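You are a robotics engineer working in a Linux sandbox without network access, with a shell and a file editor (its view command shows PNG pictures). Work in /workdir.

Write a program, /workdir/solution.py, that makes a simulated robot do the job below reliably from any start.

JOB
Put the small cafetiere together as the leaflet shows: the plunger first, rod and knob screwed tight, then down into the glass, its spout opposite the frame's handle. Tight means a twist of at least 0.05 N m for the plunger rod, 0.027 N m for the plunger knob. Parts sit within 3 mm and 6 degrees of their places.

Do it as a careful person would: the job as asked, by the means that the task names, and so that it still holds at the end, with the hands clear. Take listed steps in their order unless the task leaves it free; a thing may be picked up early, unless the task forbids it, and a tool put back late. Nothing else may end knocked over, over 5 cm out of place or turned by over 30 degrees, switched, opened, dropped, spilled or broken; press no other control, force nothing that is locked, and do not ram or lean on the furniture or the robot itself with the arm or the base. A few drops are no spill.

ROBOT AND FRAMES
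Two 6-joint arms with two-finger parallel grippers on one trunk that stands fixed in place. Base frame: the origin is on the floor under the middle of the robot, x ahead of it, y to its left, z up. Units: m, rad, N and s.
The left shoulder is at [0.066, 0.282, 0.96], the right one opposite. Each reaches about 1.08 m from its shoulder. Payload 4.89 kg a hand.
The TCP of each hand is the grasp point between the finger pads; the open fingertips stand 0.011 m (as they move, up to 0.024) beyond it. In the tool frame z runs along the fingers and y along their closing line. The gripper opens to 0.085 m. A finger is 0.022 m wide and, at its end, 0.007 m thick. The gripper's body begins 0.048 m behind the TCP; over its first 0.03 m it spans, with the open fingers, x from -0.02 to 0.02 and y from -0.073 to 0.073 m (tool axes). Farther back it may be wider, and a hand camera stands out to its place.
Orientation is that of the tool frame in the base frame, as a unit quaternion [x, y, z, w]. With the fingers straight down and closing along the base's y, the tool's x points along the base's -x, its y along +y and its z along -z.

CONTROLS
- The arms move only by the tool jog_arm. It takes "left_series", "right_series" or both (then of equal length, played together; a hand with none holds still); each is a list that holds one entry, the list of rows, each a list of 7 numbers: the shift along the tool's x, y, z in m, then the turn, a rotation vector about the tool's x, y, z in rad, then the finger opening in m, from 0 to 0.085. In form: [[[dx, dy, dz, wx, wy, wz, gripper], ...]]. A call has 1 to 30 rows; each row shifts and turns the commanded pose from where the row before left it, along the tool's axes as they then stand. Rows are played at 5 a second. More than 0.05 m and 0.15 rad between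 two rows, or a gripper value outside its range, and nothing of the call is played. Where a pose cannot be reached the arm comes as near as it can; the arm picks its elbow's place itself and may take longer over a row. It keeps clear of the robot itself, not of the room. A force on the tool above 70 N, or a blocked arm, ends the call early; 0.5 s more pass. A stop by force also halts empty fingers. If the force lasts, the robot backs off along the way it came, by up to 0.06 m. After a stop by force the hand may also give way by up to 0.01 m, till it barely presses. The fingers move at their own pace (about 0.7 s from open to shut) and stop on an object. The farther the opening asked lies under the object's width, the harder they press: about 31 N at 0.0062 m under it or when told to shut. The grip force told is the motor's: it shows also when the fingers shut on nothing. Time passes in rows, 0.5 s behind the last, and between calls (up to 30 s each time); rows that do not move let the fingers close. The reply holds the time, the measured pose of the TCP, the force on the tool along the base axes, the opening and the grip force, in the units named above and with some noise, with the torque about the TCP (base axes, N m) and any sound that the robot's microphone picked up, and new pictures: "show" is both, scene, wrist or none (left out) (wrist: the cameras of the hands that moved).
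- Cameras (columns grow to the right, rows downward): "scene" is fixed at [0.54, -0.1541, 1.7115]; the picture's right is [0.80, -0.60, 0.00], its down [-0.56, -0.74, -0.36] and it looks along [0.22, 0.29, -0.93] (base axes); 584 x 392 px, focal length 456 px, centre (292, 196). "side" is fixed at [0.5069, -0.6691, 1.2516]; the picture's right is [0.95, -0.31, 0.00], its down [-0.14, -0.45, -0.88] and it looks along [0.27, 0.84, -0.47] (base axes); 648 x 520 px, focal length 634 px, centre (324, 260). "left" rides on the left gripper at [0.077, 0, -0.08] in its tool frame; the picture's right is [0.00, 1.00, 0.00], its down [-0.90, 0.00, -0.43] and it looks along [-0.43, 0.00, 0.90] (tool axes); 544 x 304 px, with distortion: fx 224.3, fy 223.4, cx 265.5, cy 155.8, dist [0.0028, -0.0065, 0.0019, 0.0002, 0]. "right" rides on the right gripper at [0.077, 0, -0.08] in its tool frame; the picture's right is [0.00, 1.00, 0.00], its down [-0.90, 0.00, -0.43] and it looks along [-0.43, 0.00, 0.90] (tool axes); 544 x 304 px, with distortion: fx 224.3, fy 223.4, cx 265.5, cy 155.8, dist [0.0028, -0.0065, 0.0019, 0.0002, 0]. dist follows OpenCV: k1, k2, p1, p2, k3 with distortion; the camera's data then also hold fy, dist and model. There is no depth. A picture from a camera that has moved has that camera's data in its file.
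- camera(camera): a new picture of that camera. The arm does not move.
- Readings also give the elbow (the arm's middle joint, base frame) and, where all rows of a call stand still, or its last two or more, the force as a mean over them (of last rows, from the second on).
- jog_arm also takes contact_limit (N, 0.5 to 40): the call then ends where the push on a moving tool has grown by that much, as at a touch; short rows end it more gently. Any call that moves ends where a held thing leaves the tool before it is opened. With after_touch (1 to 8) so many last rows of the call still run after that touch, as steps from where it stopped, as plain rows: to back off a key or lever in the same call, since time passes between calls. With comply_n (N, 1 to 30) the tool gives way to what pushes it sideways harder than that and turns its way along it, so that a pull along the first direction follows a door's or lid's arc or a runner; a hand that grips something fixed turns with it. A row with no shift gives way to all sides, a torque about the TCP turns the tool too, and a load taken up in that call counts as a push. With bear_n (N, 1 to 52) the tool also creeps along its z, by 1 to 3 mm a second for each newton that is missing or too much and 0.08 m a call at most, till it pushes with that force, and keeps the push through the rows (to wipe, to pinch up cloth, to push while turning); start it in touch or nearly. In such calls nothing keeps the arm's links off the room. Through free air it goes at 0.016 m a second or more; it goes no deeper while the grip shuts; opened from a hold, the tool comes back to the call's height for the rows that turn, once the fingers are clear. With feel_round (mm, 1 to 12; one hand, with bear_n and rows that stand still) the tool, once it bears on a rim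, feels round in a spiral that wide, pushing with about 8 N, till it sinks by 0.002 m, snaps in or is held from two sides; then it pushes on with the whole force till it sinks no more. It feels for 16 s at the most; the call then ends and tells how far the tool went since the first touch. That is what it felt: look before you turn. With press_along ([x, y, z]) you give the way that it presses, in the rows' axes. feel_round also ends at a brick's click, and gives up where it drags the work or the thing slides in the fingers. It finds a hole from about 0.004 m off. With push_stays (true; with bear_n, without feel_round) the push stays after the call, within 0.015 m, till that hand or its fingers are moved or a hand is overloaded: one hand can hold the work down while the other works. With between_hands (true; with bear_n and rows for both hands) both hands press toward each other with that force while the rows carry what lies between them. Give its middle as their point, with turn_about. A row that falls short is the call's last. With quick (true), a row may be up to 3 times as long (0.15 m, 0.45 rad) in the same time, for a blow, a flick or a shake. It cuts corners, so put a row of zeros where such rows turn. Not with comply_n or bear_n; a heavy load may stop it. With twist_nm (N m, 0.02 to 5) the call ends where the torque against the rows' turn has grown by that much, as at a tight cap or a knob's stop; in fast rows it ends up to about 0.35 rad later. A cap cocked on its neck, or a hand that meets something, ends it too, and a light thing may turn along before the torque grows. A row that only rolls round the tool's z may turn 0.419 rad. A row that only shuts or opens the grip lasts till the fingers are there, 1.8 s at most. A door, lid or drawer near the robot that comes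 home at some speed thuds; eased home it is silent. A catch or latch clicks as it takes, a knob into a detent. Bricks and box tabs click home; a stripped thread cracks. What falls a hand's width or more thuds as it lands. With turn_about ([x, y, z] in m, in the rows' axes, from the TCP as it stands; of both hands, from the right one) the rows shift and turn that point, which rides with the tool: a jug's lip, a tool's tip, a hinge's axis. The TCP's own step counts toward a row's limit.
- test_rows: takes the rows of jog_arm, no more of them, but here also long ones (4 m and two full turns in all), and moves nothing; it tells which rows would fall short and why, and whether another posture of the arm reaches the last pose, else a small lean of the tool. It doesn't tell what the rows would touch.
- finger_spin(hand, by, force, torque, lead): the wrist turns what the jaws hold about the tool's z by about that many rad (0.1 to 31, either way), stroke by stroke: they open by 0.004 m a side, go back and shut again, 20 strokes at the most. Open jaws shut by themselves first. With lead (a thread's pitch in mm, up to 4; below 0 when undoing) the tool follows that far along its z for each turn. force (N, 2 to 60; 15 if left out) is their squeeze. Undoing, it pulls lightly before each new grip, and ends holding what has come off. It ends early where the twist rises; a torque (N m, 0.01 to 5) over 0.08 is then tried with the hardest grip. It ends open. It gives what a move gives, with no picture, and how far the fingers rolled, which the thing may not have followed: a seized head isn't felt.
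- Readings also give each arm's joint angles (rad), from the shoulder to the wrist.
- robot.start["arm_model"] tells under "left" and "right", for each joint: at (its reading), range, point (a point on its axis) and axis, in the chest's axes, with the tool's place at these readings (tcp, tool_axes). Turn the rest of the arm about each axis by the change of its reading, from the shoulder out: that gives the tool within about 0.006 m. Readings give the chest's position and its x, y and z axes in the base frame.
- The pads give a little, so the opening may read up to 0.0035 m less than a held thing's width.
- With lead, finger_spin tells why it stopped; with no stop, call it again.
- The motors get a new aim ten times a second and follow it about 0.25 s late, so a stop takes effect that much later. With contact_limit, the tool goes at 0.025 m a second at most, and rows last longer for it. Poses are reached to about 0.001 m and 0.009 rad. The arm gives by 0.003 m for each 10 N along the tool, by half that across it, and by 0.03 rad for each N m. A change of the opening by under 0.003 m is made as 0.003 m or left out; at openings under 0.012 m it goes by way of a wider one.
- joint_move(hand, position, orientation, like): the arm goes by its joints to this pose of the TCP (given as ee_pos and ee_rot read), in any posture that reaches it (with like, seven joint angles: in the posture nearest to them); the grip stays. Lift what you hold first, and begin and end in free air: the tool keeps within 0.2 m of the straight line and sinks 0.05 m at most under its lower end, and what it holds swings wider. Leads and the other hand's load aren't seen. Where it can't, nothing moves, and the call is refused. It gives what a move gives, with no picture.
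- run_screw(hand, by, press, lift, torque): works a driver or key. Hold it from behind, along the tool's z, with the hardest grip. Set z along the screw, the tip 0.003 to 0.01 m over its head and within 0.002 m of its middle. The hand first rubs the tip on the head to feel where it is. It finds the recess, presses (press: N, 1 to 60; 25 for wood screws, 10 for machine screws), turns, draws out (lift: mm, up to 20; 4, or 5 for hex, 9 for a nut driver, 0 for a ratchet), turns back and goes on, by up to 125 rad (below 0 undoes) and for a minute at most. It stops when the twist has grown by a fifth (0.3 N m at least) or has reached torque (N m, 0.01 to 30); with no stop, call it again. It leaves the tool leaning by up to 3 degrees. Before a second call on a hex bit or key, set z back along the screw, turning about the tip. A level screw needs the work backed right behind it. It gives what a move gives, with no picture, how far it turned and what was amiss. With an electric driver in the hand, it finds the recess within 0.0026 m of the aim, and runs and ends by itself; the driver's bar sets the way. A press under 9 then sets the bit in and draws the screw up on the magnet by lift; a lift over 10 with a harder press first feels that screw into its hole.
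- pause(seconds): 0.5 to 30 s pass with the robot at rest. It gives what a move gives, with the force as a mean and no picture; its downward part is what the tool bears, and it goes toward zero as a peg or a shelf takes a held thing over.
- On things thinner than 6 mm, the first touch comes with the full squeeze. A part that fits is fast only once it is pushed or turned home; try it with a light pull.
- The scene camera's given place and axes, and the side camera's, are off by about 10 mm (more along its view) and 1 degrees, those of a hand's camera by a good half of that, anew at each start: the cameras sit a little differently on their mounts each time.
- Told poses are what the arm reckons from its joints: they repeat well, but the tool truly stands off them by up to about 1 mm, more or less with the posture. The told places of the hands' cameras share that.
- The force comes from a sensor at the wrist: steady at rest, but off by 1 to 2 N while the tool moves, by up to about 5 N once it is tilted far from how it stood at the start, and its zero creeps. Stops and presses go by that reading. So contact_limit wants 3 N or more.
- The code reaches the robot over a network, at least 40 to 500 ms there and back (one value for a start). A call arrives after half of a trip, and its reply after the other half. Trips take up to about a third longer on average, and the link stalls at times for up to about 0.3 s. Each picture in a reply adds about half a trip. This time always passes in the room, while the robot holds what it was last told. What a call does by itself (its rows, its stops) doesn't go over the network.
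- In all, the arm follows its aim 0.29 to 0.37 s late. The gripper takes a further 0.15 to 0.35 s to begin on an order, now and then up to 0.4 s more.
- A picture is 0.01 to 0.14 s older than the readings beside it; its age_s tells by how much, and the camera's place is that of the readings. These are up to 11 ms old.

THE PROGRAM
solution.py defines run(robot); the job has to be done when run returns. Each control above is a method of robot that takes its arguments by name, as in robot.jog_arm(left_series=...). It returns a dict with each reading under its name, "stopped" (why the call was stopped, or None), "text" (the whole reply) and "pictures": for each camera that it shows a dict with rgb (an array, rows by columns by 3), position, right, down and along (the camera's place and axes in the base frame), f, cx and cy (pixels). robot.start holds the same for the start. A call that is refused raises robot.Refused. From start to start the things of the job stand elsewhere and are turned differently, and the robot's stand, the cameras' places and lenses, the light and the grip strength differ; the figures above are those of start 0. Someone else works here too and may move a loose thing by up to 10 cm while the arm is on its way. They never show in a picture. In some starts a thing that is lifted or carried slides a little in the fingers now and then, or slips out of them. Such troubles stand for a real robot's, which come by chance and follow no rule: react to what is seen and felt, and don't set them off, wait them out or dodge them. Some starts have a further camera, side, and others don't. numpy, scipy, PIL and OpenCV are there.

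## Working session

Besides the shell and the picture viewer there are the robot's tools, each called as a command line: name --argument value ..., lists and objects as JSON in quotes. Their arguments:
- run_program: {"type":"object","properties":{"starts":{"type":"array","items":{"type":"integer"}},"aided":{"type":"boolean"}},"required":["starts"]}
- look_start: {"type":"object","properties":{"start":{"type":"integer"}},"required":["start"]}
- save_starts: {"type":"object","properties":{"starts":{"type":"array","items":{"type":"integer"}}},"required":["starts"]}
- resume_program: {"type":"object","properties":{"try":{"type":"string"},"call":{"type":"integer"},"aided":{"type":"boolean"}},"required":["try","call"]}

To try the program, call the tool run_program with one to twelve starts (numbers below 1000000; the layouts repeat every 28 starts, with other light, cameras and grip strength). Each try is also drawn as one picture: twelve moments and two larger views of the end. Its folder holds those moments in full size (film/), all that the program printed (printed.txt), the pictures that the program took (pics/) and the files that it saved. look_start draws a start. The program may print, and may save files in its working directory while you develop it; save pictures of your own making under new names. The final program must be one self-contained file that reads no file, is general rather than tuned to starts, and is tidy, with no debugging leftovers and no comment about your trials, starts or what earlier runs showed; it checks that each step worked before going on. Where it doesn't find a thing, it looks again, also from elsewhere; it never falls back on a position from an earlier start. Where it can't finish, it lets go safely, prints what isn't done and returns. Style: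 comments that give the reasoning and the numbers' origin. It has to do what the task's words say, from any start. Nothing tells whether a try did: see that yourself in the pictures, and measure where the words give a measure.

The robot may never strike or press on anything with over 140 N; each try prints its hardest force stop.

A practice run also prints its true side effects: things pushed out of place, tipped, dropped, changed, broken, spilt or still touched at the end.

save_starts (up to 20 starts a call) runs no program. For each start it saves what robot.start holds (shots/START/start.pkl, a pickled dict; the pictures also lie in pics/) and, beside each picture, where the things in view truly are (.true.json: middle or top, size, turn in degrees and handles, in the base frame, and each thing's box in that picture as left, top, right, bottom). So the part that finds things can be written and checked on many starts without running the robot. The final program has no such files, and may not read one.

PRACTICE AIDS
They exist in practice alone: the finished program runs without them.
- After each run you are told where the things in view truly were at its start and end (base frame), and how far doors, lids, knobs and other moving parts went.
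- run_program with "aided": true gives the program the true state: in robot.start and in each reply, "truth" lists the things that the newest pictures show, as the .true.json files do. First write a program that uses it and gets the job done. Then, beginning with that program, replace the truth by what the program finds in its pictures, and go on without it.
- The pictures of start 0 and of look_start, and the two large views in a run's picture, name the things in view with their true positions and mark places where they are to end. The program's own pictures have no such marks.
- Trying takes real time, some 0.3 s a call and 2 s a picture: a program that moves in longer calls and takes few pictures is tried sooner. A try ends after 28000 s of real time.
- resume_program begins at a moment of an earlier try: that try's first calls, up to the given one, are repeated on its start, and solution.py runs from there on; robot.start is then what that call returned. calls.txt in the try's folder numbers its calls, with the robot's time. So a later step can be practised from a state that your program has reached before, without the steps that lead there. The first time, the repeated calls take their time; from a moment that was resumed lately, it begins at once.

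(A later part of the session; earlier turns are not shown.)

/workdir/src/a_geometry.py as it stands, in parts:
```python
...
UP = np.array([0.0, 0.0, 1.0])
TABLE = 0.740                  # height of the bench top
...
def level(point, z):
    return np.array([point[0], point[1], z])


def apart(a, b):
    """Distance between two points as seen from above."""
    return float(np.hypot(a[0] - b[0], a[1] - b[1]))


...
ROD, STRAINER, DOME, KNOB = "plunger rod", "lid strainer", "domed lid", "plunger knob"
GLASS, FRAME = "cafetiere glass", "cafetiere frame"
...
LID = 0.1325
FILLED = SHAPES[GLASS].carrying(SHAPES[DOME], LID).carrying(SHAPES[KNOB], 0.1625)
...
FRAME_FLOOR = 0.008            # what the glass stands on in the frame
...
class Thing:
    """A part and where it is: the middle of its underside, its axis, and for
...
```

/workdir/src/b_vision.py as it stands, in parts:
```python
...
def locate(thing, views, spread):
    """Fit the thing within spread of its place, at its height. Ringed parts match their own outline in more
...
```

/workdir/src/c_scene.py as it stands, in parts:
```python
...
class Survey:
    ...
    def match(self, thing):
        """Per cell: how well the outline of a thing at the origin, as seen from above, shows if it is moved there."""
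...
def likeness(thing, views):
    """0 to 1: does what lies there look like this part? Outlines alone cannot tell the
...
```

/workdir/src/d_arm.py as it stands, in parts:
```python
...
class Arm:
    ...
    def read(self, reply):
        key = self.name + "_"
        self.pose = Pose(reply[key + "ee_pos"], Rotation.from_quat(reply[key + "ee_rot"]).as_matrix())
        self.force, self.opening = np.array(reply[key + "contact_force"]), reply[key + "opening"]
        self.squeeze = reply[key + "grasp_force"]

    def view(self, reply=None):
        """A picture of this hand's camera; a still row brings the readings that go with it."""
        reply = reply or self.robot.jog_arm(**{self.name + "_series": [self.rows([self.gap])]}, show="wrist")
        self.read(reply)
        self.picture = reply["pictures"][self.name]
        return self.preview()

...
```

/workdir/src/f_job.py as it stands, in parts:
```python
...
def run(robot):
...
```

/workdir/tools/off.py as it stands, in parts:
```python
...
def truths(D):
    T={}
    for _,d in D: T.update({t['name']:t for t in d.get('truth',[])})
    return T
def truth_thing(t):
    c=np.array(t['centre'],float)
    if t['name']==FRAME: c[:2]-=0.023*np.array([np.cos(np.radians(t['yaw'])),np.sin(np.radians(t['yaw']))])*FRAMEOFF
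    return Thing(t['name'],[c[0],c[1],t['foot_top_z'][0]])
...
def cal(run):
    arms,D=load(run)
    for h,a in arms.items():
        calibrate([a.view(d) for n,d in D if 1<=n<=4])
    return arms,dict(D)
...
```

```bash
cd /workdir && cat src/e_plan.py; cat dev/emu.py; cat dev/log.py; cat tools/build.py
```

```text
# ---------------------------------------------------------------- grips and ways

class Grip:
    """How a part is taken (mm). low: the fingers' lowest corner over its foot. width: what the
    opening then reads. wide: the opening on the way there. pitches: the leans of the hand that
    may be used, best first. deep: how far up the pads it lies, where not at their very end."""

    def __init__(self, low, width, wide, pitches, deep=0):
        self.low, self.width, self.wide, self.deep = np.array([low, width, wide, deep]) / 1000
        self.pitches = pitches
        self.shut = max(self.width - 0.007, 0.0) if self.width > 0.03 else 0.0   # 6.2 mm under: full force

    def hold(self, thing, pitch):
        axis = UP @ tool_axes(0, pitch)
        # A pitched pad is lowest at one corner, so the part goes near that corner.
        corner = 0.0 if self.deep else 0.011 * np.sign(pitch)
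        touch = np.array([np.clip(0.03 * pitch, -0.007, 0.007) * (not self.deep), 0, fingertip(self.width) - self.deep])
        # The fingertips stay just over what the part lies on, also on its downhill side.
        ground = (BOARD + 0.001 if thing.bottom > BOARD - 0.004 else TABLE + 0.0006) + 0.012 * thing.lean
        low = max(self.low, ground - thing.foot[2]) + (touch[0] - corner) * axis[0]
        return Hold(thing, touch - low * axis, axis, min(thing.shape.height - self.low, 0.03))


LEANS = (0, -0.3, 0.3, -0.55, 0.55, -0.75, 0.75, -0.95, 0.9)     # a pitched hand reaches farther
DISC = Grip(-4, 58.8, 69, (0, -0.2, 0.2, -0.4, 0.4, 0.6))
GRIPS = {
    FINE: DISC, COARSE: DISC, SPIRAL: DISC,
    ROD: Grip(102, 6, 30, (0, 0.18, -0.18, 0.35, -0.35, 0.55)),
    # With a pitch of 0.55 the rod passes the palm, and the lid can be led all the way down.
    STRAINER: Grip(17.5, 18.7, 40, (0.55, 0.7, *LEANS[:4], *LEANS[-2:])),
    DOME: Grip(15.5, 22.3, 42, (0.55, 0.7, *LEANS[:4], *LEANS[-2:])),
    KNOB: Grip(3, 24, 42, LEANS),
    # From above the pads would meet the lid; from the side they take the glass under it and over the frame.
    GLASS: Grip(103, 67, 85, (0.95, -0.95, 0.8, -0.8, 1.15), deep=13),
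    FRAME: Grip(76, 75, 85, LEANS),
}
# Grips on the standing plunger. The rod's thin shaft slips in the pads at 0.05 N m, its socket holds 0.08.
SOCKET = Grip(23, 12.7, 28, (0.68, 0.6))
BY_SHAFT = Grip(120, 6, 30, LEANS)
BY_KNOB = Grip(161, 24, 42, LEANS)
HEADINGS = np.radians(np.arange(0, 360, 15))


class Planner:
    """Chooses hands, grips and ways that are within reach and clear of everything."""

    def __init__(self, arms, bench):
        self.arms, self.bench = arms, bench
        self.tried = []                    # the grips (part, arm, heading) of this step; a retry prefers others

    def room(self, arm, pose, opening, ignore=(), load=None):
        """The least clearance of hand, arm and load at this pose; below zero where out of reach."""
        reached, _, _, links = arm.posture(pose)
        other = next(a for a in self.arms if a is not arm)     # it waits at its rest; two wrists need 0.2 between them
        if not reached or min(apart(link, other.rest.tcp) for link in links) < 0.2:
            return -1.0
        hand = gripper_points(round(opening, 3))
        # The hand's body and its camera are known only to about 6 mm; the arm's links are 0.12 thick.
        points = pose.world(hand) - UP * 0.006 * (hand[:, 2:] < -0.04)
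        if load:
            points = np.vstack([points, pose.world(load.skin())])
        return min(self.bench.clearance(points, ignore).min(), self.bench.clearance(links - 0.04 * UP).min() - 0.06)

    def above(self, pose, height, load=None):
        """The pose, raised until hand and load are over this height."""
        points = np.vstack([gripper_points(0.03), *([load.skin()] if load else [])])
        return pose.shifted(UP * max(height - pose.world(points)[:, 2].min(), 0))

    def aloft(self, pose, load=None):
        """The pose, raised over every part, so that it is safe even if one has been moved."""
        tops = [t.top for name, t in self.bench.things.items() if not load or name != load.thing.name]
        return self.above(pose, max(tops) + 0.015, load)

    def costs(self, arm, hold, grip, place, ignore, swing=0.0, load=None):
        """For each heading, how awkward it is to have the part at this place (inf: impossible).
        swing is how far the hand must be able to turn clockwise from there."""
        costs = np.full(len(HEADINGS), np.inf)
        for i, heading in enumerate(HEADINGS):
            pose = hold.pose(place.foot, heading, place.axis)
            if arm.reaches(self.aloft(pose, load).shifted(0.005 * UP)):
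                room = self.room(arm, pose, grip.wide, ignore)
                if room > 0.004:
                    costs[i] = 0.03 / min(room, 0.03) + 0.1 * abs(arm.posture(pose)[2])
        turns = int(np.ceil(swing / HEADINGS[1]))
        return np.max([np.roll(costs, k) for k in range(turns + 1)], axis=0)

    def transfer(self, thing, grip, target, onto=None, swing=0.0):
        """The best arm, hold and two headings to take the thing and bring it to the target.
        If the target has a bearing, the thing is turned as near to it as the arm allows. None if there are none."""
        best, least = None, np.inf
        for arm, (rank, pitch) in itertools.product(self.arms, enumerate(grip.pitches)):
            if 0.5 * rank + 2 > least:
                continue
            hold = grip.hold(thing, pitch)
            take = self.costs(arm, hold, grip, thing, [thing.name], swing if target is thing else 0, hold)
            put = take if target is thing else self.costs(arm, hold, grip, target, [thing.name, onto], swing, hold)
            change = HEADINGS - HEADINGS[:, None]
            if target is not thing and target.bearing is not None:
                miss = np.maximum(np.abs(wrap(thing.bearing + change - target.bearing)) - HEADINGS[1] / 2, 0)
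                extra = 6 * (miss > 0) + 12 * miss
                put = np.max([put, np.roll(put, 1), np.roll(put, -1)], axis=0)     # room to trim the heading
                if apart(thing.foot, target.foot) < 0.01:      # turned on the spot, through all the headings between
                    for (i, j), angle in np.ndenumerate(wrap(change)):
                        between = np.linspace(0, angle, len(HEADINGS)) / HEADINGS[1]
                        extra[i, j] += take[(i + between.round().astype(int)) % len(HEADINGS)].max()
            else:
                extra = 0.1 * np.abs(wrap(change))
            if thing.bearing is not None:      # no finger within 30 degrees of the handle, and better none of the spout
                close = np.abs(np.sin(HEADINGS - thing.bearing)) > 0.87
                take = np.where(close, take + (np.inf if thing.handled else 12), take)
            for name, used, heading in self.tried:
                take = take + (name == thing.name and used is arm) * (np.abs(wrap(HEADINGS - heading)) < 0.5)
            total = take[:, None] + put + extra + 0.5 * rank + 0.5 * apart(arm.told.tcp, thing.foot)
            for i, j in zip(*np.unravel_index(np.argsort(total, axis=None)[:40], total.shape)):
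                ends = hold.pose(thing.foot, HEADINGS[i], thing.axis), hold.pose(target.foot, HEADINGS[j], target.axis)
                if total[i, j] < least and self.way(arm, *ends, hold) and self.way(arm, arm.told, ends[0]):
                    best, least = (arm, hold, HEADINGS[i], HEADINGS[j]), total[i, j]
        return best

    def way(self, arm, start, goal, load=None):
        """Poses that lead the hand straight up, across over all the parts, and down to the goal; None if none do."""
        first, last = self.aloft(start, load), self.aloft(goal, load)
        while not arm.reaches(first) and first.tcp[2] > start.tcp[2]:
            first = first.shifted(-0.005 * UP)
        ignore = [load.thing.name] if load else []
        for back in (0, 0.1, 0.2):         # nearer to the robot there is room to turn the hand
            drawn = [p.shifted(back * unit(level(arm.base - p.tcp, 0)) + 0.01 * UP) for p in (first, last) if back]
            way = [first, *drawn, last]
            if all(self.room(arm, pose, max(arm.gap, 0.04), ignore, load) > 0.004
                   for a, b in zip(way, way[1:]) for pose in arm.line(a, b)):
                return [*way, goal]
        return None

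    def route(self, arm, goal):
        """The way from where the hand is, less the poses that would not move it."""
        if not (way := self.way(arm, arm.told, goal, arm.hold)):
            raise Trouble(f"the {arm.name} hand has no clear way")
        return [pose for pose, before in zip(way, [arm.told, *way])
                if np.linalg.norm(pose.tcp - before.tcp) + np.abs(pose.tool - before.tool).sum() > 1e-3]

    def viewpoint(self, arm, pose, thing):
        """The pose near this one, and as high, from which the camera sees most of the thing."""
        view = arm.preview()
        as_now = view.tool @ pose.tool.T       # turns what lies round that pose to lie so round the hand as it now is
        seen = thing.moved(view.tcp + as_now @ (thing.foot - pose.tcp), as_now @ thing.axis)
        ahead = unit(np.cross(pose.tool[:, 1], UP))
        shifts = [a * ahead + b * np.cross(UP, ahead)
                  for a in np.arange(-0.21, 0.061, 0.03) for b in (0, -0.05, 0.05, -0.1, 0.1)]
        shares = np.array([view.share(seen, as_now @ shift) for shift in shifts])
        merits = shares + 0.5 * (shares > 0.4) - 3 * np.linalg.norm(shifts, axis=1)
        ignore = [arm.hold.thing.name] if arm.hold else []
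        for i in np.argsort(merits)[::-1]:
            spot = pose.shifted(shifts[i])
            passes = spot, self.aloft(spot, arm.hold), pose.shifted(shifts[i] / 2)
            clear = all(self.room(arm, p, arm.gap, ignore, arm.hold) > 0.012 for p in passes)
            if clear and self.way(arm, arm.told, spot, arm.hold):
                return spot
        return pose

    def free_spots(self, thing):
        """Up to 20 places for the thing, ever farther apart, with room all round and within reach; the best first."""
        spots = GRID[::4, ::4].reshape(-1, 3) + UP * TABLE
        spots = np.vstack([level(thing.foot, TABLE), spots[(spots[:, 0] < 0.95) & (np.abs(spots[:, 1]) < 0.5)]])
        size = 0.085 if thing.name == FRAME else max(thing.shape.radius, 0.03)
        near, far = np.sort([np.hypot(*(spots - arm.base).T[:2]) for arm in self.arms], axis=0)
        low, high = (self.bench.clearance(spots + UP * z, [thing.name]) for z in (0.001, 0.07))
        inside = spots[:, 0] - self.bench.front
        merit = np.minimum(low - size, 0.04) + 0.5 * np.minimum(high, 0.13) + 0.5 * np.minimum(inside, 0.1)
        # An upright hand reaches 0.87 from its shoulder's axis at the knob's height, a pitched one 0.97.
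        merit -= near > 0.86
        if thing.name == CROSS:                # both hands work on it, and leaving it where it is saves a move
            merit -= 0.5 * np.maximum(far - 0.86, 0) + (far > 0.96)
            merit[0] += 0.025 * (thing.foot[2] < TABLE + 0.001)
        else:
            merit -= 0.5 * np.linalg.norm(spots - spots[0], axis=1)
        merit[np.minimum(low, inside - 0.005) < size + 0.018] = -np.inf
        best = []
        while len(best) < 20 and np.isfinite(merit.max()):
            best.append(spots[merit.argmax()])
            merit[np.linalg.norm(spots - best[-1], axis=1) < 0.03 + 0.004 * len(best)] = -np.inf
        return best

# ---- development only: let the glass slide through the pads once, to exercise the recovery
_hoist = Job.hoist
def _emu(self, arm):
    if not getattr(self, 'emu', 0):
        self.emu = 1
        k = int(self.robot.start['pictures']['left']['rgb'].sum()) % 6
        rise, gap = [(0, 0.0695), (0.01, 0.0695), (0.02, 0.069), (0.04, 0.0695), (0.015, 0.069), (0, None)][k]
        self.note('EMU', rise, gap)
        if gap:
            keep = arm.gap
            arm.play(arm.line(arm.told, arm.told.shifted(rise * UP)) + [gap, gap, gap, keep, keep, keep])
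    _hoist(self, arm)
Job.hoist = _emu

# ---- development only: log every call, keep every reply with pictures
import pickle, time, sys, traceback
class Spy:
    def __init__(s, robot):
        s.r = robot; s.start = robot.start; s.Refused = robot.Refused; s.n = 0; s.f = open('log.txt', 'w'); s.t = 0; s.T0 = time.time(); s.truth = {}
        s.keep(robot.start)
    def keep(s, r):
        s.t = r.get('time', s.t)
        for t in r.get('truth') or []: s.truth[t['name']] = t
        if r.get('pictures'):
            d = dict(r); d['pictures'] = {k: v for k, v in r['pictures'].items() if k in ('left', 'right')}
            pickle.dump(d, open(f'v{s.n:03d}.pkl', 'wb'))
    def note(s, *a):
        print(f'[{s.n} t{s.t:.0f} w{time.time()-s.T0:.0f}]', *a, file=s.f, flush=True)
    def __getattr__(s, name):
        def call(**k):
            s.n += 1
            r = getattr(s.r, name)(**k); s.keep(r)
            hs = [h for h in ('left', 'right') if h + '_series' in k]
            opts = {a: b for a, b in k.items() if 'series' not in a}
            s.note('   ', name, opts, *[f"{h[0]} n{len(k.get(h+'_series',[[]])[0])} p{r[h+'_ee_pos']} F{r[h+'_contact_force']} Tz{r[h+'_wrist_torque'][2]} op{r[h+'_opening']} g{r[h+'_grasp_force']:.0f} q7 {r[h+'_joint angles'][6]}" for h in hs], (r.get('stopped') or '')[:260], *[x for x in r.get('text', '').splitlines() if any(w in x for w in ('sound', 'thud', 'crack', 'click', 'heard'))][:2])
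            return r
        return call
def _err(self, t):
    T = self.robot.truth.get(t.name)
    if not T: return None
    c = np.array(T['centre'][:2], float)
    if t.name == FRAME: c -= 0.023 * np.array([np.cos(np.radians(T['yaw'])), np.sin(np.radians(T['yaw']))])
    return (np.r_[t.foot[:2] - c, t.foot[2] - T['foot_top_z'][0]] * 1e3).round(1)
Job.err = _err
def _note(self, *a):
    self.robot.note(*a)
    if a[0] == 'TROUBLE':
        self.troubles = getattr(self, 'troubles', 0) + 1
        if self.troubles > 7: raise KeyError('too many troubles')
Job.note = _note
def _extra(self, text):
    if not hasattr(self, 'rng'): self.rng = np.random.default_rng(int(self.robot.start['pictures']['left']['rgb'].sum()))
    return EXTRA and (text == 'end' or text.startswith('set the glass') or self.rng.random() < 0.2)
EXTRA = False
Job.extra = _extra
def _inhand(self, arm):
    v = View(arm.picture, arm); t = arm.hold.part(arm.pose); x, y, z = v.tool.T; touch = v.tcp + z * (fingertip(v.opening) - 0.005); o = np.zeros(3)
    fr = np.array([np.r_[0.003 * x, o], np.r_[0.003 * z, o], np.r_[0.0003 * y, o], 0.08 * np.r_[np.cross(y, t.foot - touch), y], 0.01 * np.r_[np.cross(x, t.foot - touch), x]])
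    g = fit(t, [v], fr)
    self.note('   inhand', t.name, round(g.support, 2), ((g.foot - t.foot) * 1e3).round(1), round(np.cross(t.axis, g.axis) @ y, 3), 'err', self.err(t), 'tilt', self.robot.truth.get(t.name, {}).get('tilt'), 'op', arm.opening)
Job.inhand = _inhand
def _held(self, arm):
    arm.view(); self.note('held err', self.err(arm.hold.part(arm.pose))); self.inhand(arm)
Job.held = _held
def _bearings(self):
    T = self.robot.truth
    self.note('   bearings', *[f"{n[10:]} {np.degrees(self.things[n].bearing) % 360:.1f} true {(T.get(n, {}).get('yaw', np.nan) + 180 * (n == GLASS)) % 360} {self.err(self.things[n])}" for n in (GLASS, FRAME)])
Job.bearings = _bearings
_read = Arm.read
def _rd(self, reply):
    _read(self, reply)
    if hasattr(self, 'told') and not reply.get('stopped'):
        a = rotvec(self.told.tool.T @ self.pose.tool); d = self.pose.tcp - self.told.tcp
        if np.linalg.norm(a) > 0.012 or np.hypot(*d[:2]) > 0.003: self.robot.note('      drift', (d * 1e3).round(1), a.round(3))
Arm.read = _rd
_run = run
def run(robot):
    spy = Spy(robot)
    try: _run(spy)
    except Exception:
        spy.note(traceback.format_exc()); print('CRASH', traceback.format_exc().splitlines()[-1])
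import glob,sys
mode=sys.argv[1] if len(sys.argv)>1 else 'dev'
s=''.join(open(f).read() for f in sorted(glob.glob('/workdir/src/[a-y]_*.py')))
if mode=='final': s=''.join(l for l in s.splitlines(True) if not l.rstrip().endswith('#DEV'))
else: s+=open('/workdir/dev/log.py').read()+''.join(open(f).read() for f in sys.argv[2:])
open('/workdir/solution.py','w').write(s); compile(s,'solution.py','exec'); print(mode,s.count('\n'),'lines')
```

```bash
cd /workdir && cat tools/off.py tools/lg.sh; ls runs | tail -30; W=230 tools/lg.sh 027 209 366 386 2>/dev/null | tail -40
```

```text
"""offline helpers: load the sources and saved replies"""
import glob,pickle,sys,time
import numpy as np
from PIL import Image
for f in sorted(glob.glob('/workdir/src/[a-y]_*.py')): exec(compile(open(f).read(),f,'exec'))
np.set_printoptions(precision=2,suppress=True,linewidth=200)
class FakeRobot:
    def __init__(s,d): s.start=d
def load(run):
    """-> arms, [(call number, reply)]"""
    D=[(int(f[-7:-4]),pickle.load(open(f,'rb'))) for f in sorted(glob.glob(run+'/v*.pkl'))]
    return {h:Arm(FakeRobot(D[0][1]),h) for h in('left','right')},D
def truths(D):
    T={}
    for _,d in D: T.update({t['name']:t for t in d.get('truth',[])})
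    return T
def truth_thing(t):
    c=np.array(t['centre'],float)
    if t['name']==FRAME: c[:2]-=0.023*np.array([np.cos(np.radians(t['yaw'])),np.sin(np.radians(t['yaw']))])*FRAMEOFF
    return Thing(t['name'],[c[0],c[1],t['foot_top_z'][0]])
FRAMEOFF=1
def crop(v,t,half=0.05,size=260,draw=True):
    c=v.project(t.world([0,0,t.shape.profile[:,1].mean()])); d=(t.foot-v.eye)@v.axes[:,2]; r=max(half,t.shape.height*.5)/d*224*1.15
    s=size/(2*r); M=np.array([[s,0,size/2-s*c[0]],[0,s,size/2-s*c[1]]])
    g=(255*(v.rgb/255)**.75)*(0.6+0.4*v.free[...,None])
    im=cv2.warpAffine(g,M,(size,size),flags=cv2.INTER_CUBIC).clip(0,255).astype(np.uint8)
    if draw:
        for p in v.outline(t)[1]:
            q=(M[:,:2]@p+M[:,2]); cv2.circle(im,(int(q[0]*8),int(q[1]*8)),6,(255,0,255),-1,cv2.LINE_AA,3)
    return im
def sheet(ims,cols,out='/workdir/view/a.png'):
    ims=list(ims); ims+= [ims[0]*0]*(-len(ims)%cols)
    Image.fromarray(np.vstack([np.hstack(ims[i:i+cols]) for i in range(0,len(ims),cols)])).save(out)
def cal(run):
    arms,D=load(run)
    for h,a in arms.items():
        calibrate([a.view(d) for n,d in D if 1<=n<=4])
    return arms,dict(D)
def vw(arms,d):
    h=[k for k in d['pictures']][0]; return arms[h].view(d)
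def tt(d,name,shape=None):
    t=[t for t in d['truth'] if t['name']==name][0]; T=truth_thing(t)
    if shape: T.shape=shape
    return T
import re
ORDER=[FINE,COARSE,SPIRAL,ROD,STRAINER,DOME,KNOB]
def looks(run,names=None):
    """(name, fitted list, view, reply) of each look of a run"""
    arms,D=cal(run); out=[]
    for l in open(run+'/log.txt'):
        m=re.match(r'\[(\d+) .*?\] look (.*) moved',l)
        if m and int(m[1]) in D and (not names or m[2] in names):
            d=D[int(m[1])]; T={t['name']:t for t in truths([(n,x) for n,x in D.items() if n<=int(m[1])]).values()}
            c=np.array(T[CROSS]['centre'])
            fitted=[n for n in ORDER if apart(T[n]['centre'],c)<0.006 and T[n]['foot_top_z'][0]-T[CROSS]['foot_top_z'][0]<SEATS[n]+0.008]
            out.append(dict(n=int(m[1]),name=m[2],fitted=fitted,view=vw(arms,d),T=T,run=run))
    return out
def stack(fitted): return functools.reduce(lambda s,p:s.carrying(SHAPES[p],SEATS[p]),fitted,SHAPES[CROSS])
def thing(L):
    t=truth_thing(L['T'][L['name']])
    if L['name']==CROSS: t.shape=stack(L['fitted'])
    if L['name']==GLASS and apart(L['T'][CROSS]['centre'],t.foot)<0.01: t.shape=FILLED
    return t
R18=[f'runs/018_start{s}' for s in (28,29,32,33,37,41,42,45,46,48,49,52)]
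def some(names,runs=R18): return [L for r in runs for L in looks(r,names)]
def zoom(v,point,half,size=300,things=(),pts=None):
    c=v.project(np.array(point)); d=(point-v.eye)@v.axes[:,2]; r=half/d*224; s=size/(2*r)
    M=np.array([[s,0,size/2-s*c[0]],[0,s,size/2-s*c[1]]])
    im=cv2.warpAffine((255*(v.rgb/255)**.75)*(0.6+0.4*v.free[...,None]),M,(size,size),flags=cv2.INTER_CUBIC).clip(0,255).astype(np.uint8)
    P=[v.outline(t)[1] for t in things]+([v.project(pts)] if pts is not None else [])
    for p in (np.vstack(P) if P else []):
        q=(p-c)*s+size/2; cv2.circle(im,(int(q[0]*8),int(q[1]*8)),8,(255,0,255),-1,cv2.LINE_AA,3)
    return im
def rebuild(run,upto,fitted=()):
    """Job with the bench of the run's first survey and the true places at call upto"""
    arms,D=cal(run); job=Job.__new__(Job); job.arms=list(arms.values()); job.fitted=list(fitted); pass
    sv=Survey([arms[h].view(D[n]) for h in arms for n in (1,2,3,4)]); job.bench=b=Bench(); b.chart(sv); job.planner=Planner(job.arms,b)
    for k in (4,upto):
        T=truths([(n,d) for n,d in D.items() if n<=k]); b.things={}
        for n in SHAPES:
            if n in fitted and k>4: continue
            t=truth_thing(T[n]); t.shape=job.shape(n) if k>4 else SHAPES[n]
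            if n in (GLASS,FRAME): t.bearing=np.radians(T[n]['yaw']+180*(n==GLASS))
            b.things[n]=t
        if k==4: b.mark_strange()
    return job,sv
def plan_map(job,sv,size=2):
    b=job.bench; im=np.zeros(GRID.shape[:2]+(3,),np.uint8)+90; im[b.bare]=(200,200,200); im[b.rack<0]=(200,160,90); im[b.strange<0]=(200,60,60)
    im=cv2.resize(im,None,fx=size,fy=size,interpolation=cv2.INTER_NEAREST)
    px=lambda x,y:(int((y-GRID[0,0,1])/CELL*size),int((x-GRID[0,0,0])/CELL*size))
    for n,t in b.things.items():
        for x,y,r,top in t.columns(): cv2.circle(im,px(x,y),int(r/CELL*size),(0,0,200),1)
    for a in job.arms:
        for r in (0.87,0.97): cv2.circle(im,px(*a.base[:2]),int(r/CELL*size),(0,150,0),1)
    im=im[::-1,::-1].copy()
    for n,t in b.things.items():
        p=px(*t.foot[:2]); cv2.putText(im,n.split()[-1][:5] if n not in(CROSS,FINE,COARSE,SPIRAL) else n[:5],(im.shape[1]-p[0]-15,im.shape[0]-p[1]),0,0.4,(0,0,0),1)
    return im
R19=[f'runs/019_start{s}' for s in (58,59,63,64,66,67,68,71,72,75,78,79)]
#!/bin/bash
# lg.sh run start from to [pattern to drop]
awk -v a=$3 -v b=$4 '{n=substr($1,2)+0} n>=a&&n<=b' /workdir/runs/$1_start$2/log.txt | grep -v "${5:-zzzz}" | sed -e "s/jog_arm//; s/ w[0-9]*\]/]/; s/ \+/ /g; s/'turn_about': \[[^]]*\]/TA/; s/stopped in row/STOP/; s/: the force on the tool changed.*//; s/'contact_limit'/CL/; s/{'show': 'wrist'}/PIC/; s/ q7 [-0-9.]*//; s/{} //; s/cafetiere //g; s/plunger //g" | cut -c1-${W:-150}
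026_start191
026_start192
026_start193
026_start194
026_start195
026_start196
026_start197
026_start198
026_start199
027_start200
027_start201
027_start202
027_start203
027_start204
027_start205
027_start206
027_start207
027_start208
027_start209
027_start210
027_start211
028_start211
028_start212
028_start213
028_start214
028_start215
029_start211
029_start212
029_start213
029_start215
[366 t897] l n4 p[0.7974, 0.1729, 0.9651] F[0.4, 0.3, -0.7] Tz-0.06 op0.0852 g0 
[367 t898] PIC l n1 p[0.7974, 0.1729, 0.9651] F[0.8, 0.4, -0.5] Tz-0.04 op0.0852 g0 
[367 t898] look glass moved [0.3 0.6 0. ] sup 0.45 share 0.75 err [0.3 0.1 0. ]
[368 t900] l n2 p[0.7974, 0.1729, 0.9651] F[0.5, 0.4, -0.8] Tz-0.07 op0.0852 g0 
[369 t902] l n2 p[0.7977, 0.1722, 0.9652] F[1.0, 0.8, -0.4] Tz-0.04 op0.0852 g0 
[370 t907] {CL: 7} l n24 p[0.798, 0.1722, 0.8481] F[0.7, 0.7, 0.0] Tz-0.03 op0.0852 g0 
[371 t909] l n2 p[0.7981, 0.1722, 0.8461] F[0.8, 0.5, 0.1] Tz0.0 op0.0852 g0 
[372 t911] l n1 p[0.7981, 0.1721, 0.8461] F[0.8, 0.6, -0.2] Tz-0.03 op0.0672 g38 
[373 t912] PIC l n1 p[0.7981, 0.1721, 0.8461] F[0.6, 0.7, 0.1] Tz-0.05 op0.0672 g37 
[373 t912] held err [0.6 0.4 0.2]
[373 t912] inhand glass 0.66 [-0. 0.1 3. ] 0.008 err [0.6 0.4 0.2] tilt 0 op 0.0672
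[374 t914] l n4 p[0.7981, 0.1725, 0.865] F[0.5, 1.0, -3.9] Tz-0.06 op0.0672 g37 
[375 t917] l n4 p[0.7981, 0.1724, 0.9808] F[1.0, 0.4, -1.9] Tz-0.03 op0.0684 g36 
[376 t922] {CL: 5} l n27 p[0.7985, 0.1723, 0.8943] F[0.5, 0.4, 1.0] Tz-0.04 op0.0684 g36 STOP 20 (left hand)
[377 t924] l n3 p[0.7979, 0.1724, 0.8945] F[0.3, 0.5, -0.3] Tz-0.06 op0.0852 g0 
[377 t924] TROUBLE the glass slipped out of the fingers
[378 t928] l n14 p[0.4302, 0.3298, 1.0802] F[1.0, 0.6, 0.2] Tz-0.01 op0.0852 g0 
[379 t932] PIC l n14 p[0.6994, 0.3498, 0.9992] F[1.1, 0.4, 0.4] Tz-0.01 op0.0852 g0 r n14 p[0.7006, -0.0205, 0.9995] F[-0.8, 0.0, -1.1] Tz-0.02 op0.0852 g0 q7 0.377 
[380 t935] PIC l n8 p[0.699, 0.1495, 0.9989] F[0.6, 0.6, 0.4] Tz-0.01 op0.0604 g0 r n8 p[0.6998, -0.2502, 0.9998] F[-0.6, 1.0, -0.8] Tz-0.02 op0.0604 g0 q7 0.054 
[381 t938] PIC l n7 p[0.8491, 0.1494, 0.9987] F[0.6, 0.2, 0.4] Tz-0.01 op0.0204 g0 r n7 p[0.8499, -0.2511, 0.999] F[-0.4, 0.2, -0.7] Tz-0.01 op0.0204 g0 q7 0.042 
[382 t941] PIC l n8 p[0.8499, 0.3494, 0.9989] F[1.1, 0.0, 0.4] Tz-0.03 op0.0404 g0 r n8 p[0.8106, -0.0202, 0.9997] F[-0.4, 0.4, -0.8] Tz-0.01 op0.0404 g0 q7 0.33 
[382 t941] survey ['glass'] cafetieref[-2.8 -1.2 0. ]0.19
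[383 t951] PIC l n7 p[0.6599, 0.3748, 0.9993] F[1.3, 0.6, 1.0] Tz-0.02 op0.0852 g0 r n7 p[0.6608, 0.0041, 0.999] F[0.0, 0.7, 0.3] Tz0.0 op0.0852 g0 q7 0.429 
[384 t954] PIC l n8 p[0.6592, 0.1748, 0.9994] F[1.3, 0.5, 0.2] Tz0.0 op0.0604 g0 r n8 p[0.6604, -0.2256, 0.9997] F[-0.5, 0.4, -0.7] Tz-0.01 op0.0604 g0 q7 0.098 
[385 t957] PIC l n7 p[0.8091, 0.175, 0.999] F[0.8, 0.8, 0.6] Tz-0.02 op0.0204 g0 r n7 p[0.8106, -0.2256, 0.9998] F[-0.3, 0.8, -0.8] Tz-0.02 op0.0204 g0 q7 0.079 
[386 t960] PIC l n8 p[0.8098, 0.3745, 0.999] F[1.1, -0.2, 0.2] Tz0.02 op0.0404 g0 r n8 p[0.7704, 0.0042, 0.999] F[-0.7, 0.3, -0.9] Tz-0.02 op0.0404 g0 q7 0.374 
[386 t960] survey [] cafetiereg[-0.9 -0.2 0. ]0.19 cafetieref[-2.9 -1.1 0. ]0.20
[386 t960] bearings glass 175.2 true 174.0 [-0.9 -0.2 0. ] frame 209.2 true 207.0 [-2.6 1.6 0. ]
[386 t960] STEP set the glass into the frame, spout opposite the handle
```

```bash
cd /workdir && cat dev/y2.py; grep -l "glass slipped" runs/*/log.txt; df -h /workdir | tail -1
```

```text
# replay of the first re-survey after each real trouble: memory = truth at the step's start, fallen part under the hand
exec(open('/workdir/tools/off.py').read())
ALL=ORDER+[CROSS,GLASS]
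def one(run):
    L=open(run+'/log.txt').read().splitlines(); cases=[]; step=None; take=None; hand=None; tr=None; mem=4
    for l in L:
        m=re.match(r'\[(\d+) [^]]*\] +(.*)',l)
        if not m: continue
        n,t=int(m[1]),m[2]
        if t.startswith('STEP'): step=t; take=None; mem=n
        if t.startswith('take'): take=[p for p in SHAPES if t[5:].startswith(p)][0]
        if t.startswith('shift'): step+=' shift'
        if (p:=re.search(r' p\[([^]]*)\]',t)) and not tr: hand=eval(p[1])
        if t.startswith('TROUBLE'): tr=t
        if t.startswith('survey') and tr: cases.append((n,mem,step,take,hand,tr)); tr=None
    if not cases: return
    arms,D=cal(run)
    for n,mem,step,take,hand,tr in cases:
        if 'cannot find' in tr or not all(k in D and len(D[k]['pictures'])==2 for k in range(n-3,n+1)): continue
        T0=truths([(k,d) for k,d in D.items() if k<=mem]); T=truths([(k,d) for k,d in D.items() if k<=n])
        def fit_(T):
            c=np.array(T[CROSS]['centre']); tt_={p:truth_thing(T[p]) for p in SHAPES}
            F=[p for p in ORDER if apart(T[p]['centre'],c)<0.006 and T[p]['foot_top_z'][0]>=T[CROSS]['foot_top_z'][0]]
            if apart(c,tt_[GLASS].foot)<0.01: F.append(CROSS)
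            if apart(tt_[FRAME].foot,tt_[GLASS].foot)<0.01: F.append(GLASS)
            return F,tt_
        F0,t0=fit_(T0); F,t1=fit_(T)
        names=['lay the','fine','coarse','spiral','put the plunger rod','screw the plunger rod','strainer','domed','put the plunger knob','screw the plunger knob','lower the','set the']
        k=[i for i,x in enumerate(names) if x in step][0]; F0=ALL[:[0,0,1,2,3,4,4,5,6,7,7,8][k]]
        unsure=None if k in (0,5,9) else ALL[len(F0)]
        views=[[arms[h].view(D[k]) for k in range(n-3,n+1)] for h in arms]
        job=Job.__new__(Job); job.arms=list(arms.values()); job.fitted=list(F0); job.unsure=unsure; job.bench=b=Bench(); b.bare=1
        if ROD in F0: b.hole=truth_thing(truths([(k,d) for k,d in D.items() if k<=4])[ROD]).foot
        for p in SHAPES:
            if p not in F0 or p in (GLASS,) or p==CROSS and CROSS not in F0:
                t=t0[p].moved(t0[p].foot); t.shape=job.shape(p)
                if p in (GLASS,FRAME): t.bearing=np.radians(T0[p]['yaw']+180*(p==GLASS))
                b.things[p]=t
        if ('left the tool' in tr or 'held' in tr or 'slipped' in tr) and take and take!=GLASS: b.things[take]=b.things[take].moved(level(np.array(hand),TABLE))
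        cnt=[0]; notes=[]
        def tour(nudge):
            cnt[0]+=1
            if cnt[0]>1: raise Trouble('second tour')
            return views
        job.tours=1; job.park=lambda a:None; job.tour=tour; job.note=lambda *a:notes.append(a); job.bearings=lambda:None
        job.err=lambda t:f'({apart(t.foot,t1[t.name].foot)*1e3:.0f})'
        try: job.survey(); ok=job.fitted==F and all(apart(t.foot,t1[p].foot)<0.008 for p,t in b.things.items())
        except Trouble as e: ok=False
        print(run[5:],n,step[5:30],'|',tr[8:40],'|','ok' if ok else ('BAD',job.fitted==F,[x for x in notes if x[0]=='survey']),flush=True)
if __name__=='__main__':
    from multiprocessing import Pool
    Pool(2).map(one,sys.argv[1:] or sorted(glob.glob('runs/02[0234]_*')),1)
runs/024_start165/log.txt
runs/024_start166/log.txt
runs/024_start167/log.txt
runs/024_start169/log.txt
runs/024_start170/log.txt
runs/024_start171/log.txt
runs/024_start173/log.txt
runs/024_start174/log.txt
runs/027_start209/log.txt
/dev/vda        252G  7.6G   74G  10% /
```

```bash
cd /workdir && W=200 tools/lg.sh 027 209 386 460 "PIC\|^\[[0-9]* t[0-9]*\] [lr] n" | head -40; cat > dev/k1.py <<'E'
# bare glass + knob in surveys with a filled glass
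exec(open('/workdir/tools/off.py').read())
def one(run):
    L=open(run+'/log.txt').read().splitlines()
    ns=[int(m[1]) for l in L if (m:=re.match(r'\[(\d+) [^]]*\] survey',l))]
    if len(ns)<2: return
    arms,D=cal(run)
    for n in ns[1:]:
        if not all(k in D and len(D[k]['pictures'])==2 for k in range(n-3,n+1)): continue
        T=truths([(k,d) for k,d in D.items() if k<=n])
        if GLASS not in T or apart(T[KNOB]['centre'],T[GLASS]['centre'])>0.09 or T[KNOB]['centre'][2]<0.88: continue
        views=[arms[h].view(D[k]) for h in arms for k in range(n-3,n+1)]
        g=truth_thing(T[GLASS]); k=truth_thing(T[KNOB])
        framed=apart(truth_thing(T[FRAME]).foot,g.foot)<0.01
        start=level(g.foot+[0.012,-0.014,0],TABLE+FRAME_FLOOR*framed)
        b=locate(Thing(GLASS,start),views,0.035); f=locate(Thing(GLASS,start,shape=FILLED),views,0.035)
        kn=locate(Thing(KNOB,b.foot+0.1625*UP),views,0.035)
        ld=locate(Thing(DOME,b.foot+LID*UP),views,0.003)
        print(run[5:],n,'framed'*framed,'tilt',T[GLASS].get('tilt'),T[KNOB].get('tilt'),f'true off {apart(k.foot,g.foot)*1e3:.0f} z {(k.foot[2]-g.foot[2])*1e3:.0f}|bare {b.support:.2f} e{apart(b.foot,g.foot)*1e3:.1f}|filled {f.support:.2f} e{apart(f.foot,g.foot)*1e3:.1f}|knob {kn.support:.2f} lk {likeness(kn,views):.2f} e{apart(kn.foot,k.foot)*1e3:.1f} off {apart(kn.foot,b.foot)*1e3:.1f}|lid {ld.support:.2f}',flush=True)
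if __name__=='__main__':
    from multiprocessing import Pool
    Pool(2).map(one,sys.argv[1:] or sorted(glob.glob('runs/02[02347]_*')),1)
E
OMP_NUM_THREADS=1 timeout 550 python dev/k1.py
```

```text
[386 t960] PIC l n8 p[0.8098, 0.3745, 0.999] F[1.1, -0.2, 0.2] Tz0.02 op0.0404 g0 r n8 p[0.7704, 0.0042, 0.999] F[-0.7, 0.3, -0.9] Tz-0.02 op0.0404 g0 q7 0.374 
[386 t960] survey [] cafetiereg[-0.9 -0.2 0. ]0.19 cafetieref[-2.9 -1.1 0. ]0.20
[386 t960] bearings glass 175.2 true 174.0 [-0.9 -0.2 0. ] frame 209.2 true 207.0 [-2.6 1.6 0. ]
[386 t960] STEP set the glass into the frame, spout opposite the handle
[387 t969] r n14 p[0.4301, -0.4594, 1.0805] F[-0.1, 0.9, -0.6] Tz-0.03 op0.0404 g0 
[388 t973] l n13 p[0.9022, 0.5321, 0.9624] F[1.2, 0.2, 0.7] Tz-0.02 op0.0404 g0 
[389 t974] PIC l n1 p[0.9027, 0.532, 0.9626] F[1.0, 0.5, 0.3] Tz-0.02 op0.0404 g0 
[390 t979] l n19 p[0.9089, 0.4791, 0.9646] F[0.5, 0.5, 0.6] Tz0.02 op0.0404 g0 
[391 t980] PIC l n1 p[0.9088, 0.4792, 0.9647] F[0.6, 0.5, 0.7] Tz0.01 op0.0404 g0 
[392 t985] l n17 p[0.9087, 0.4752, 0.9642] F[0.7, 0.2, 0.5] Tz0.0 op0.0404 g0 
[393 t986] PIC l n1 p[0.9087, 0.4752, 0.9642] F[1.0, 0.5, 0.4] Tz0.0 op0.0404 g0 
[393 t986] look frame moved [ 2. -0.2 0. ] sup 0.43 share 0.91 err [-0.6 1.4 0. ]
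[394 t992] l n21 p[0.7438, 0.1848, 0.9631] F[0.8, 0.8, 0.4] Tz-0.01 op0.0404 g0 
[395 t993] PIC l n1 p[0.7439, 0.1846, 0.9629] F[0.5, 0.5, 0.4] Tz0.0 op0.0404 g0 
[395 t993] look glass moved [0.7 0.4 0. ] sup 0.2 share 0.86 err [-0.2 0.1 0. ]
[395 t993] refine glass 174.8 -0.5
[395 t993] bearings glass 175.0 true 174.0 [-0.2 0.1 0. ] frame 208.2 true 207.0 [-0.6 1.4 0. ]
[395 t993] glass miss -146.8 False
[395 t993] take glass left pitch -0.8 [225. 150.]
[396 t999] l n21 p[0.7399, 0.136, 0.965] F[0.5, 0.6, 0.2] Tz-0.03 op0.0852 g0 
[397 t1001] PIC l n1 p[0.7399, 0.1361, 0.965] F[0.8, 0.6, 0.0] Tz-0.01 op0.0852 g0 
[397 t1001] look glass moved [0.7 0.5 0. ] sup 0.2 share 1.0 err [0.5 0.7 0. ]
[398 t1003] l n5 p[0.7823, 0.1792, 0.9644] F[0.0, 0.5, -0.3] Tz-0.09 op0.0852 g0 
[399 t1004] PIC l n1 p[0.7822, 0.1792, 0.9644] F[0.3, 0.6, 0.0] Tz-0.09 op0.0852 g0 
[399 t1004] look glass moved [ 0.9 -3. 0. ] sup 0.13 share 1.0 err [ 0.6 -2.9 0. ]
[399 t1004] TROUBLE the glass is not where it was
[400 t1010] l n21 p[0.4302, 0.3298, 1.0801] F[1.2, 0.6, 0.2] Tz-0.04 op0.0852 g0 
[401 t1014] PIC l n14 p[0.7006, 0.3507, 1.0012] F[1.0, 0.1, 0.3] Tz-0.02 op0.0852 g0 r n14 p[0.7013, -0.0211, 0.9998] F[-0.6, 0.1, -0.2] Tz-0.01 op0.0852 g0 q7 0.377 
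[402 t1017] PIC l n8 p[0.7008, 0.1503, 1.0002] F[0.9, 0.3, 0.3] Tz0.02 op0.0604 g0 r n8 p[0.7006, -0.2521, 1.0006] F[-0.4, 1.1, -0.6] Tz0.0 op0.06 g0 q7 0.061 
[403 t1019] PIC l n7 p[0.85, 0.1508, 1.0007] F[0.5, 0.3, 0.6] Tz-0.01 op0.0204 g0 r n7 p[0.8506, -0.2522, 1.0007] F[-0.9, 0.7, -0.5] Tz-0.01 op0.02 g0 q7 0.042 
[404 t1022] PIC l n8 p[0.8506, 0.3505, 1.0014] F[1.0, 0.6, 0.5] Tz0.0 op0.0404 g0 r n8 p[0.8117, -0.0219, 0.9999] F[0.1, -0.2, -0.7] Tz-0.05 op0.04 g0 q7 0.33 
[404 t1022] survey ['glass'] cafetieref[-2.3 -0.9 0. ]0.21
[405 t1033] PIC l n7 p[0.6602, 0.3752, 1.0008] F[1.2, 0.3, 0.3] Tz-0.01 op0.0852 g0 r n7 p[0.6618, 0.0033, 0.9995] F[0.2, 0.7, 0.0] Tz-0.01 op0.0852 g0 q7 0.429 
[406 t1036] PIC l n8 p[0.6605, 0.1754, 1.0] F[1.0, 0.6, 0.6] Tz0.0 op0.0604 g0 r n8 p[0.6612, -0.2268, 1.0003] F[-0.5, 1.1, -0.5] Tz-0.02 op0.0604 g0 q7 0.096 
[407 t1039] PIC l n7 p[0.8102, 0.1756, 1.0007] F[0.7, 0.5, -0.2] Tz0.0 op0.0204 g0 r n7 p[0.8109, -0.2271, 1.0005] F[-0.4, 0.4, -0.6] Tz-0.02 op0.0204 g0 q7 0.077 
[408 t1042] PIC l n8 p[0.81, 0.3753, 1.0015] F[0.9, 0.3, 0.2] Tz-0.02 op0.0404 g0 r n8 p[0.7714, 0.0034, 1.0001] F[-0.3, 0.4, -0.5] Tz-0.02 op0.0404 g0 q7 0.374 
[408 t1042] survey ['glass'] cafetieref[-0.8 1.7 0. ]0.20
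[409 t1052] PIC l n7 p[0.6202, 0.3006, 1.0004] F[0.8, 0.4, 0.2] Tz-0.01 op0.0852 g0 r n7 p[0.6212, -0.0715, 0.9999] F[0.0, 0.4, -0.1] Tz-0.03 op0.0852 g0 q7 0.351 
[410 t1055] PIC l n8 p[0.6204, 0.1006, 0.9998] F[1.0, 0.8, 0.3] Tz0.0 op0.0604 g0 r n8 p[0.6205, -0.3013, 1.0005] F[-0.6, 0.6, -1.1] Tz-0.02 op0.06 g0 q7 -0.03 
[411 t1058] PIC l n7 p[0.7699, 0.1009, 1.0006] F[1.2, 0.0, 0.2] Tz0.01 op0.0204 g0 r n7 p[0.7706, -0.3017, 1.0003] F[-0.2, 0.4, -0.6] Tz-0.02 op0.02 g0 q7 -0.014 
020_start104 376  tilt 0 0 true off 1 z 162|bare 0.26 e0.7|filled 0.43 e1.0|knob 0.56 lk 0.98 e1.3 off 0.6|lid 0.39
020_start104 401  tilt 0 0 true off 1 z 162|bare 0.29 e1.4|filled 0.40 e0.2|knob 0.52 lk 0.99 e1.2 off 1.0|lid 0.42
020_start110 461 framed tilt 0 0 true off 1 z 162|bare 0.10 e18.7|filled 0.31 e1.3|knob 0.55 lk 0.27 e0.7 off 17.5|lid 0.07
022_start142 401  tilt 0 0 true off 1 z 162|bare 0.04 e17.9|filled 0.34 e0.9|knob 0.43 lk 0.27 e1.1 off 19.2|lid 0.03
023_start160 348  tilt 0 21 true off 57 z 249|bare 0.04 e17.7|filled 0.04 e18.7|knob 0.04 lk 0.00 e42.0 off 1.3|lid 0.05
023_start160 352  tilt 0 21 true off 57 z 249|bare 0.05 e18.3|filled 0.04 e18.3|knob 0.22 lk 0.01 e37.0 off 7.8|lid 0.05
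023_start163 384  tilt 0 25 true off 68 z 243|bare 0.33 e1.6|filled 0.30 e0.8|knob 0.08 lk 0.27 e66.1 off 3.9|lid 0.13
023_start163 388  tilt 0 25 true off 68 z 243|bare 0.32 e0.4|filled 0.34 e0.2|knob 0.00 lk 0.27 e67.8 off 0.0|lid 0.17
023_start160 356  tilt 0 21 true off 57 z 249|bare 0.04 e18.8|filled 0.05 e18.7|knob 0.21 lk 0.00 e34.2 off 10.9|lid 0.09
023_start163 392  tilt 0 25 true off 68 z 243|bare 0.32 e2.3|filled 0.30 e1.6|knob 0.58 lk 0.27 e41.9 off 27.0|lid 0.14
023_start163 408  tilt 0 25 true off 68 z 243|bare 0.30 e0.9|filled 0.28 e0.9|knob 0.36 lk 0.12 e38.3 off 29.6|lid 0.16
023_start160 362  tilt 0 22 true off 60 z 247|bare 0.05 e18.0|filled 0.06 e18.1|knob 0.21 lk 0.00 e37.9 off 11.1|lid 0.10
023_start163 412  tilt 0 25 true off 68 z 243|bare 0.34 e2.2|filled 0.36 e0.3|knob 0.00 lk 0.27 e68.3 off 0.0|lid 0.20
023_start160 366  tilt 0 22 true off 60 z 247|bare 0.04 e18.1|filled 0.05 e18.0|knob 0.19 lk 0.01 e38.8 off 10.2|lid 0.07
023_start163 416  tilt 0 25 true off 68 z 243|bare 0.32 e2.7|filled 0.28 e1.9|knob 0.44 lk 0.27 e42.5 off 26.1|lid 0.14
023_start163 432  tilt 0 25 true off 68 z 243|bare 0.30 e1.0|filled 0.28 e1.0|knob 0.35 lk 0.14 e37.8 off 30.1|lid 0.17
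023_start160 370  tilt 0 22 true off 60 z 247|bare 0.05 e19.2|filled 0.06 e19.4|knob 0.19 lk 0.00 e37.8 off 11.7|lid 0.08
023_start163 436  tilt 0 25 true off 68 z 243|bare 0.35 e1.5|filled 0.37 e0.3|knob 0.04 lk 0.27 e68.0 off 0.4|lid 0.17
023_start160 376  tilt 0 22 true off 60 z 247|bare 0.05 e18.0|filled 0.05 e18.5|knob 0.21 lk 0.00 e38.0 off 10.9|lid 0.09
023_start163 440  tilt 0 25 true off 68 z 243|bare 0.32 e2.3|filled 0.29 e1.6|knob 0.30 lk 0.27 e68.4 off 10.6|lid 0.14
023_start163 456  tilt 0 25 true off 68 z 243|bare 0.30 e1.0|filled 0.09 e18.5|knob 0.37 lk 0.07 e38.9 off 28.8|lid 0.15
023_start160 380  tilt 0 22 true off 60 z 247|bare 0.04 e18.1|filled 0.05 e18.4|knob 0.21 lk 0.01 e38.7 off 10.4|lid 0.06
023_start163 460  tilt 0 25 true off 68 z 243|bare 0.30 e0.3|filled 0.33 e0.6|knob 0.00 lk 0.27 e67.8 off 0.0|lid 0.25
023_start160 384  tilt 0 22 true off 60 z 247|bare 0.04 e18.7|filled 0.05 e18.9|knob 0.20 lk 0.00 e37.5 off 11.8|lid 0.06
023_start163 464  tilt 0 25 true off 68 z 243|bare 0.32 e2.1|filled 0.27 e0.9|knob 0.46 lk 0.27 e42.0 off 26.7|lid 0.15
023_start160 390  tilt 0 22 true off 60 z 247|bare 0.05 e18.4|filled 0.06 e18.4|knob 0.19 lk 0.00 e38.2 off 11.4|lid 0.06
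023_start160 394  tilt 0 22 true off 60 z 247|bare 0.04 e18.0|filled 0.05 e18.7|knob 0.22 lk 0.01 e38.4 off 10.2|lid 0.06
024_start165 350  tilt 0 0 true off 0 z 162|bare 0.32 e1.0|filled 0.46 e1.0|knob 0.58 lk 1.00 e1.3 off 1.6|lid 0.45
023_start160 398  tilt 0 22 true off 60 z 247|bare 0.06 e18.6|filled 0.06 e19.2|knob 0.21 lk 0.00 e37.2 off 11.3|lid 0.06
024_start166 376  tilt 0 0 true off 0 z 162|bare 0.26 e1.0|filled 0.40 e1.2|knob 0.47 lk 1.00 e1.7 off 1.5|lid 0.45
024_start167 378  tilt 0 0 true off 1 z 162|bare 0.36 e1.1|filled 0.47 e0.9|knob 0.55 lk 1.00 e0.6 off 1.4|lid 0.44
024_start169 398  tilt 0 0 true off 0 z 162|bare 0.32 e0.3|filled 0.43 e0.7|knob 0.61 lk 0.07 e0.8 off 0.8|lid 0.49
024_start170 354  tilt 0 0 true off 1 z 162|bare 0.24 e0.6|filled 0.36 e0.6|knob 0.42 lk 0.27 e1.2 off 0.9|lid 0.38
024_start171 357  tilt 0 0 true off 1 z 162|bare 0.29 e2.4|filled 0.43 e2.0|knob 0.50 lk 1.00 e1.7 off 0.2|lid 0.41
024_start173 354  tilt 0 0 true off 1 z 162|bare 0.31 e1.6|filled 0.44 e0.7|knob 0.43 lk 1.00 e1.7 off 3.5|lid 0.44
024_start174 334  tilt 0 0 true off 1 z 162|bare 0.26 e1.6|filled 0.36 e2.2|knob 0.36 lk 1.00 e3.0 off 3.3|lid 0.41
027_start209 382  tilt 0 8 true off 22 z 167|bare 0.08 e18.5|filled 0.06 e18.4|knob 0.29 lk 1.00 e2.1 off 17.1|lid 0.05
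027_start209 386  tilt 0 8 true off 22 z 167|bare 0.07 e18.0|filled 0.06 e18.2|knob 0.34 lk 0.99 e3.0 off 17.5|lid 0.04
027_start209 404  tilt 0 8 true off 22 z 167|bare 0.08 e18.5|filled 0.06 e18.5|knob 0.31 lk 1.00 e2.1 off 16.9|lid 0.05
027_start209 408  tilt 0 8 true off 22 z 167|bare 0.07 e18.1|filled 0.06 e18.1|knob 0.34 lk 0.99 e3.2 off 17.9|lid 0.04
027_start209 412  tilt 0 8 true off 22 z 167|bare 0.10 e18.4|filled 0.08 e17.8|knob 0.30 lk 0.96 e5.0 off 19.1|lid 0.04
027_start209 418  tilt 0 8 true off 22 z 167|bare 0.07 e18.5|filled 0.06 e18.8|knob 0.26 lk 1.00 e1.3 off 16.4|lid 0.06
027_start209 422  tilt 0 8 true off 22 z 167|bare 0.06 e18.6|filled 0.06 e18.6|knob 0.36 lk 0.99 e3.1 off 17.6|lid 0.05
027_start209 438  tilt 0 8 true off 22 z 167|bare 0.08 e18.6|filled 0.06 e18.4|knob 0.32 lk 1.00 e2.1 off 17.0|lid 0.05
027_start209 442  tilt 0 8 true off 22 z 167|bare 0.07 e18.0|filled 0.06 e18.4|knob 0.32 lk 0.99 e3.4 off 17.9|lid 0.04
```

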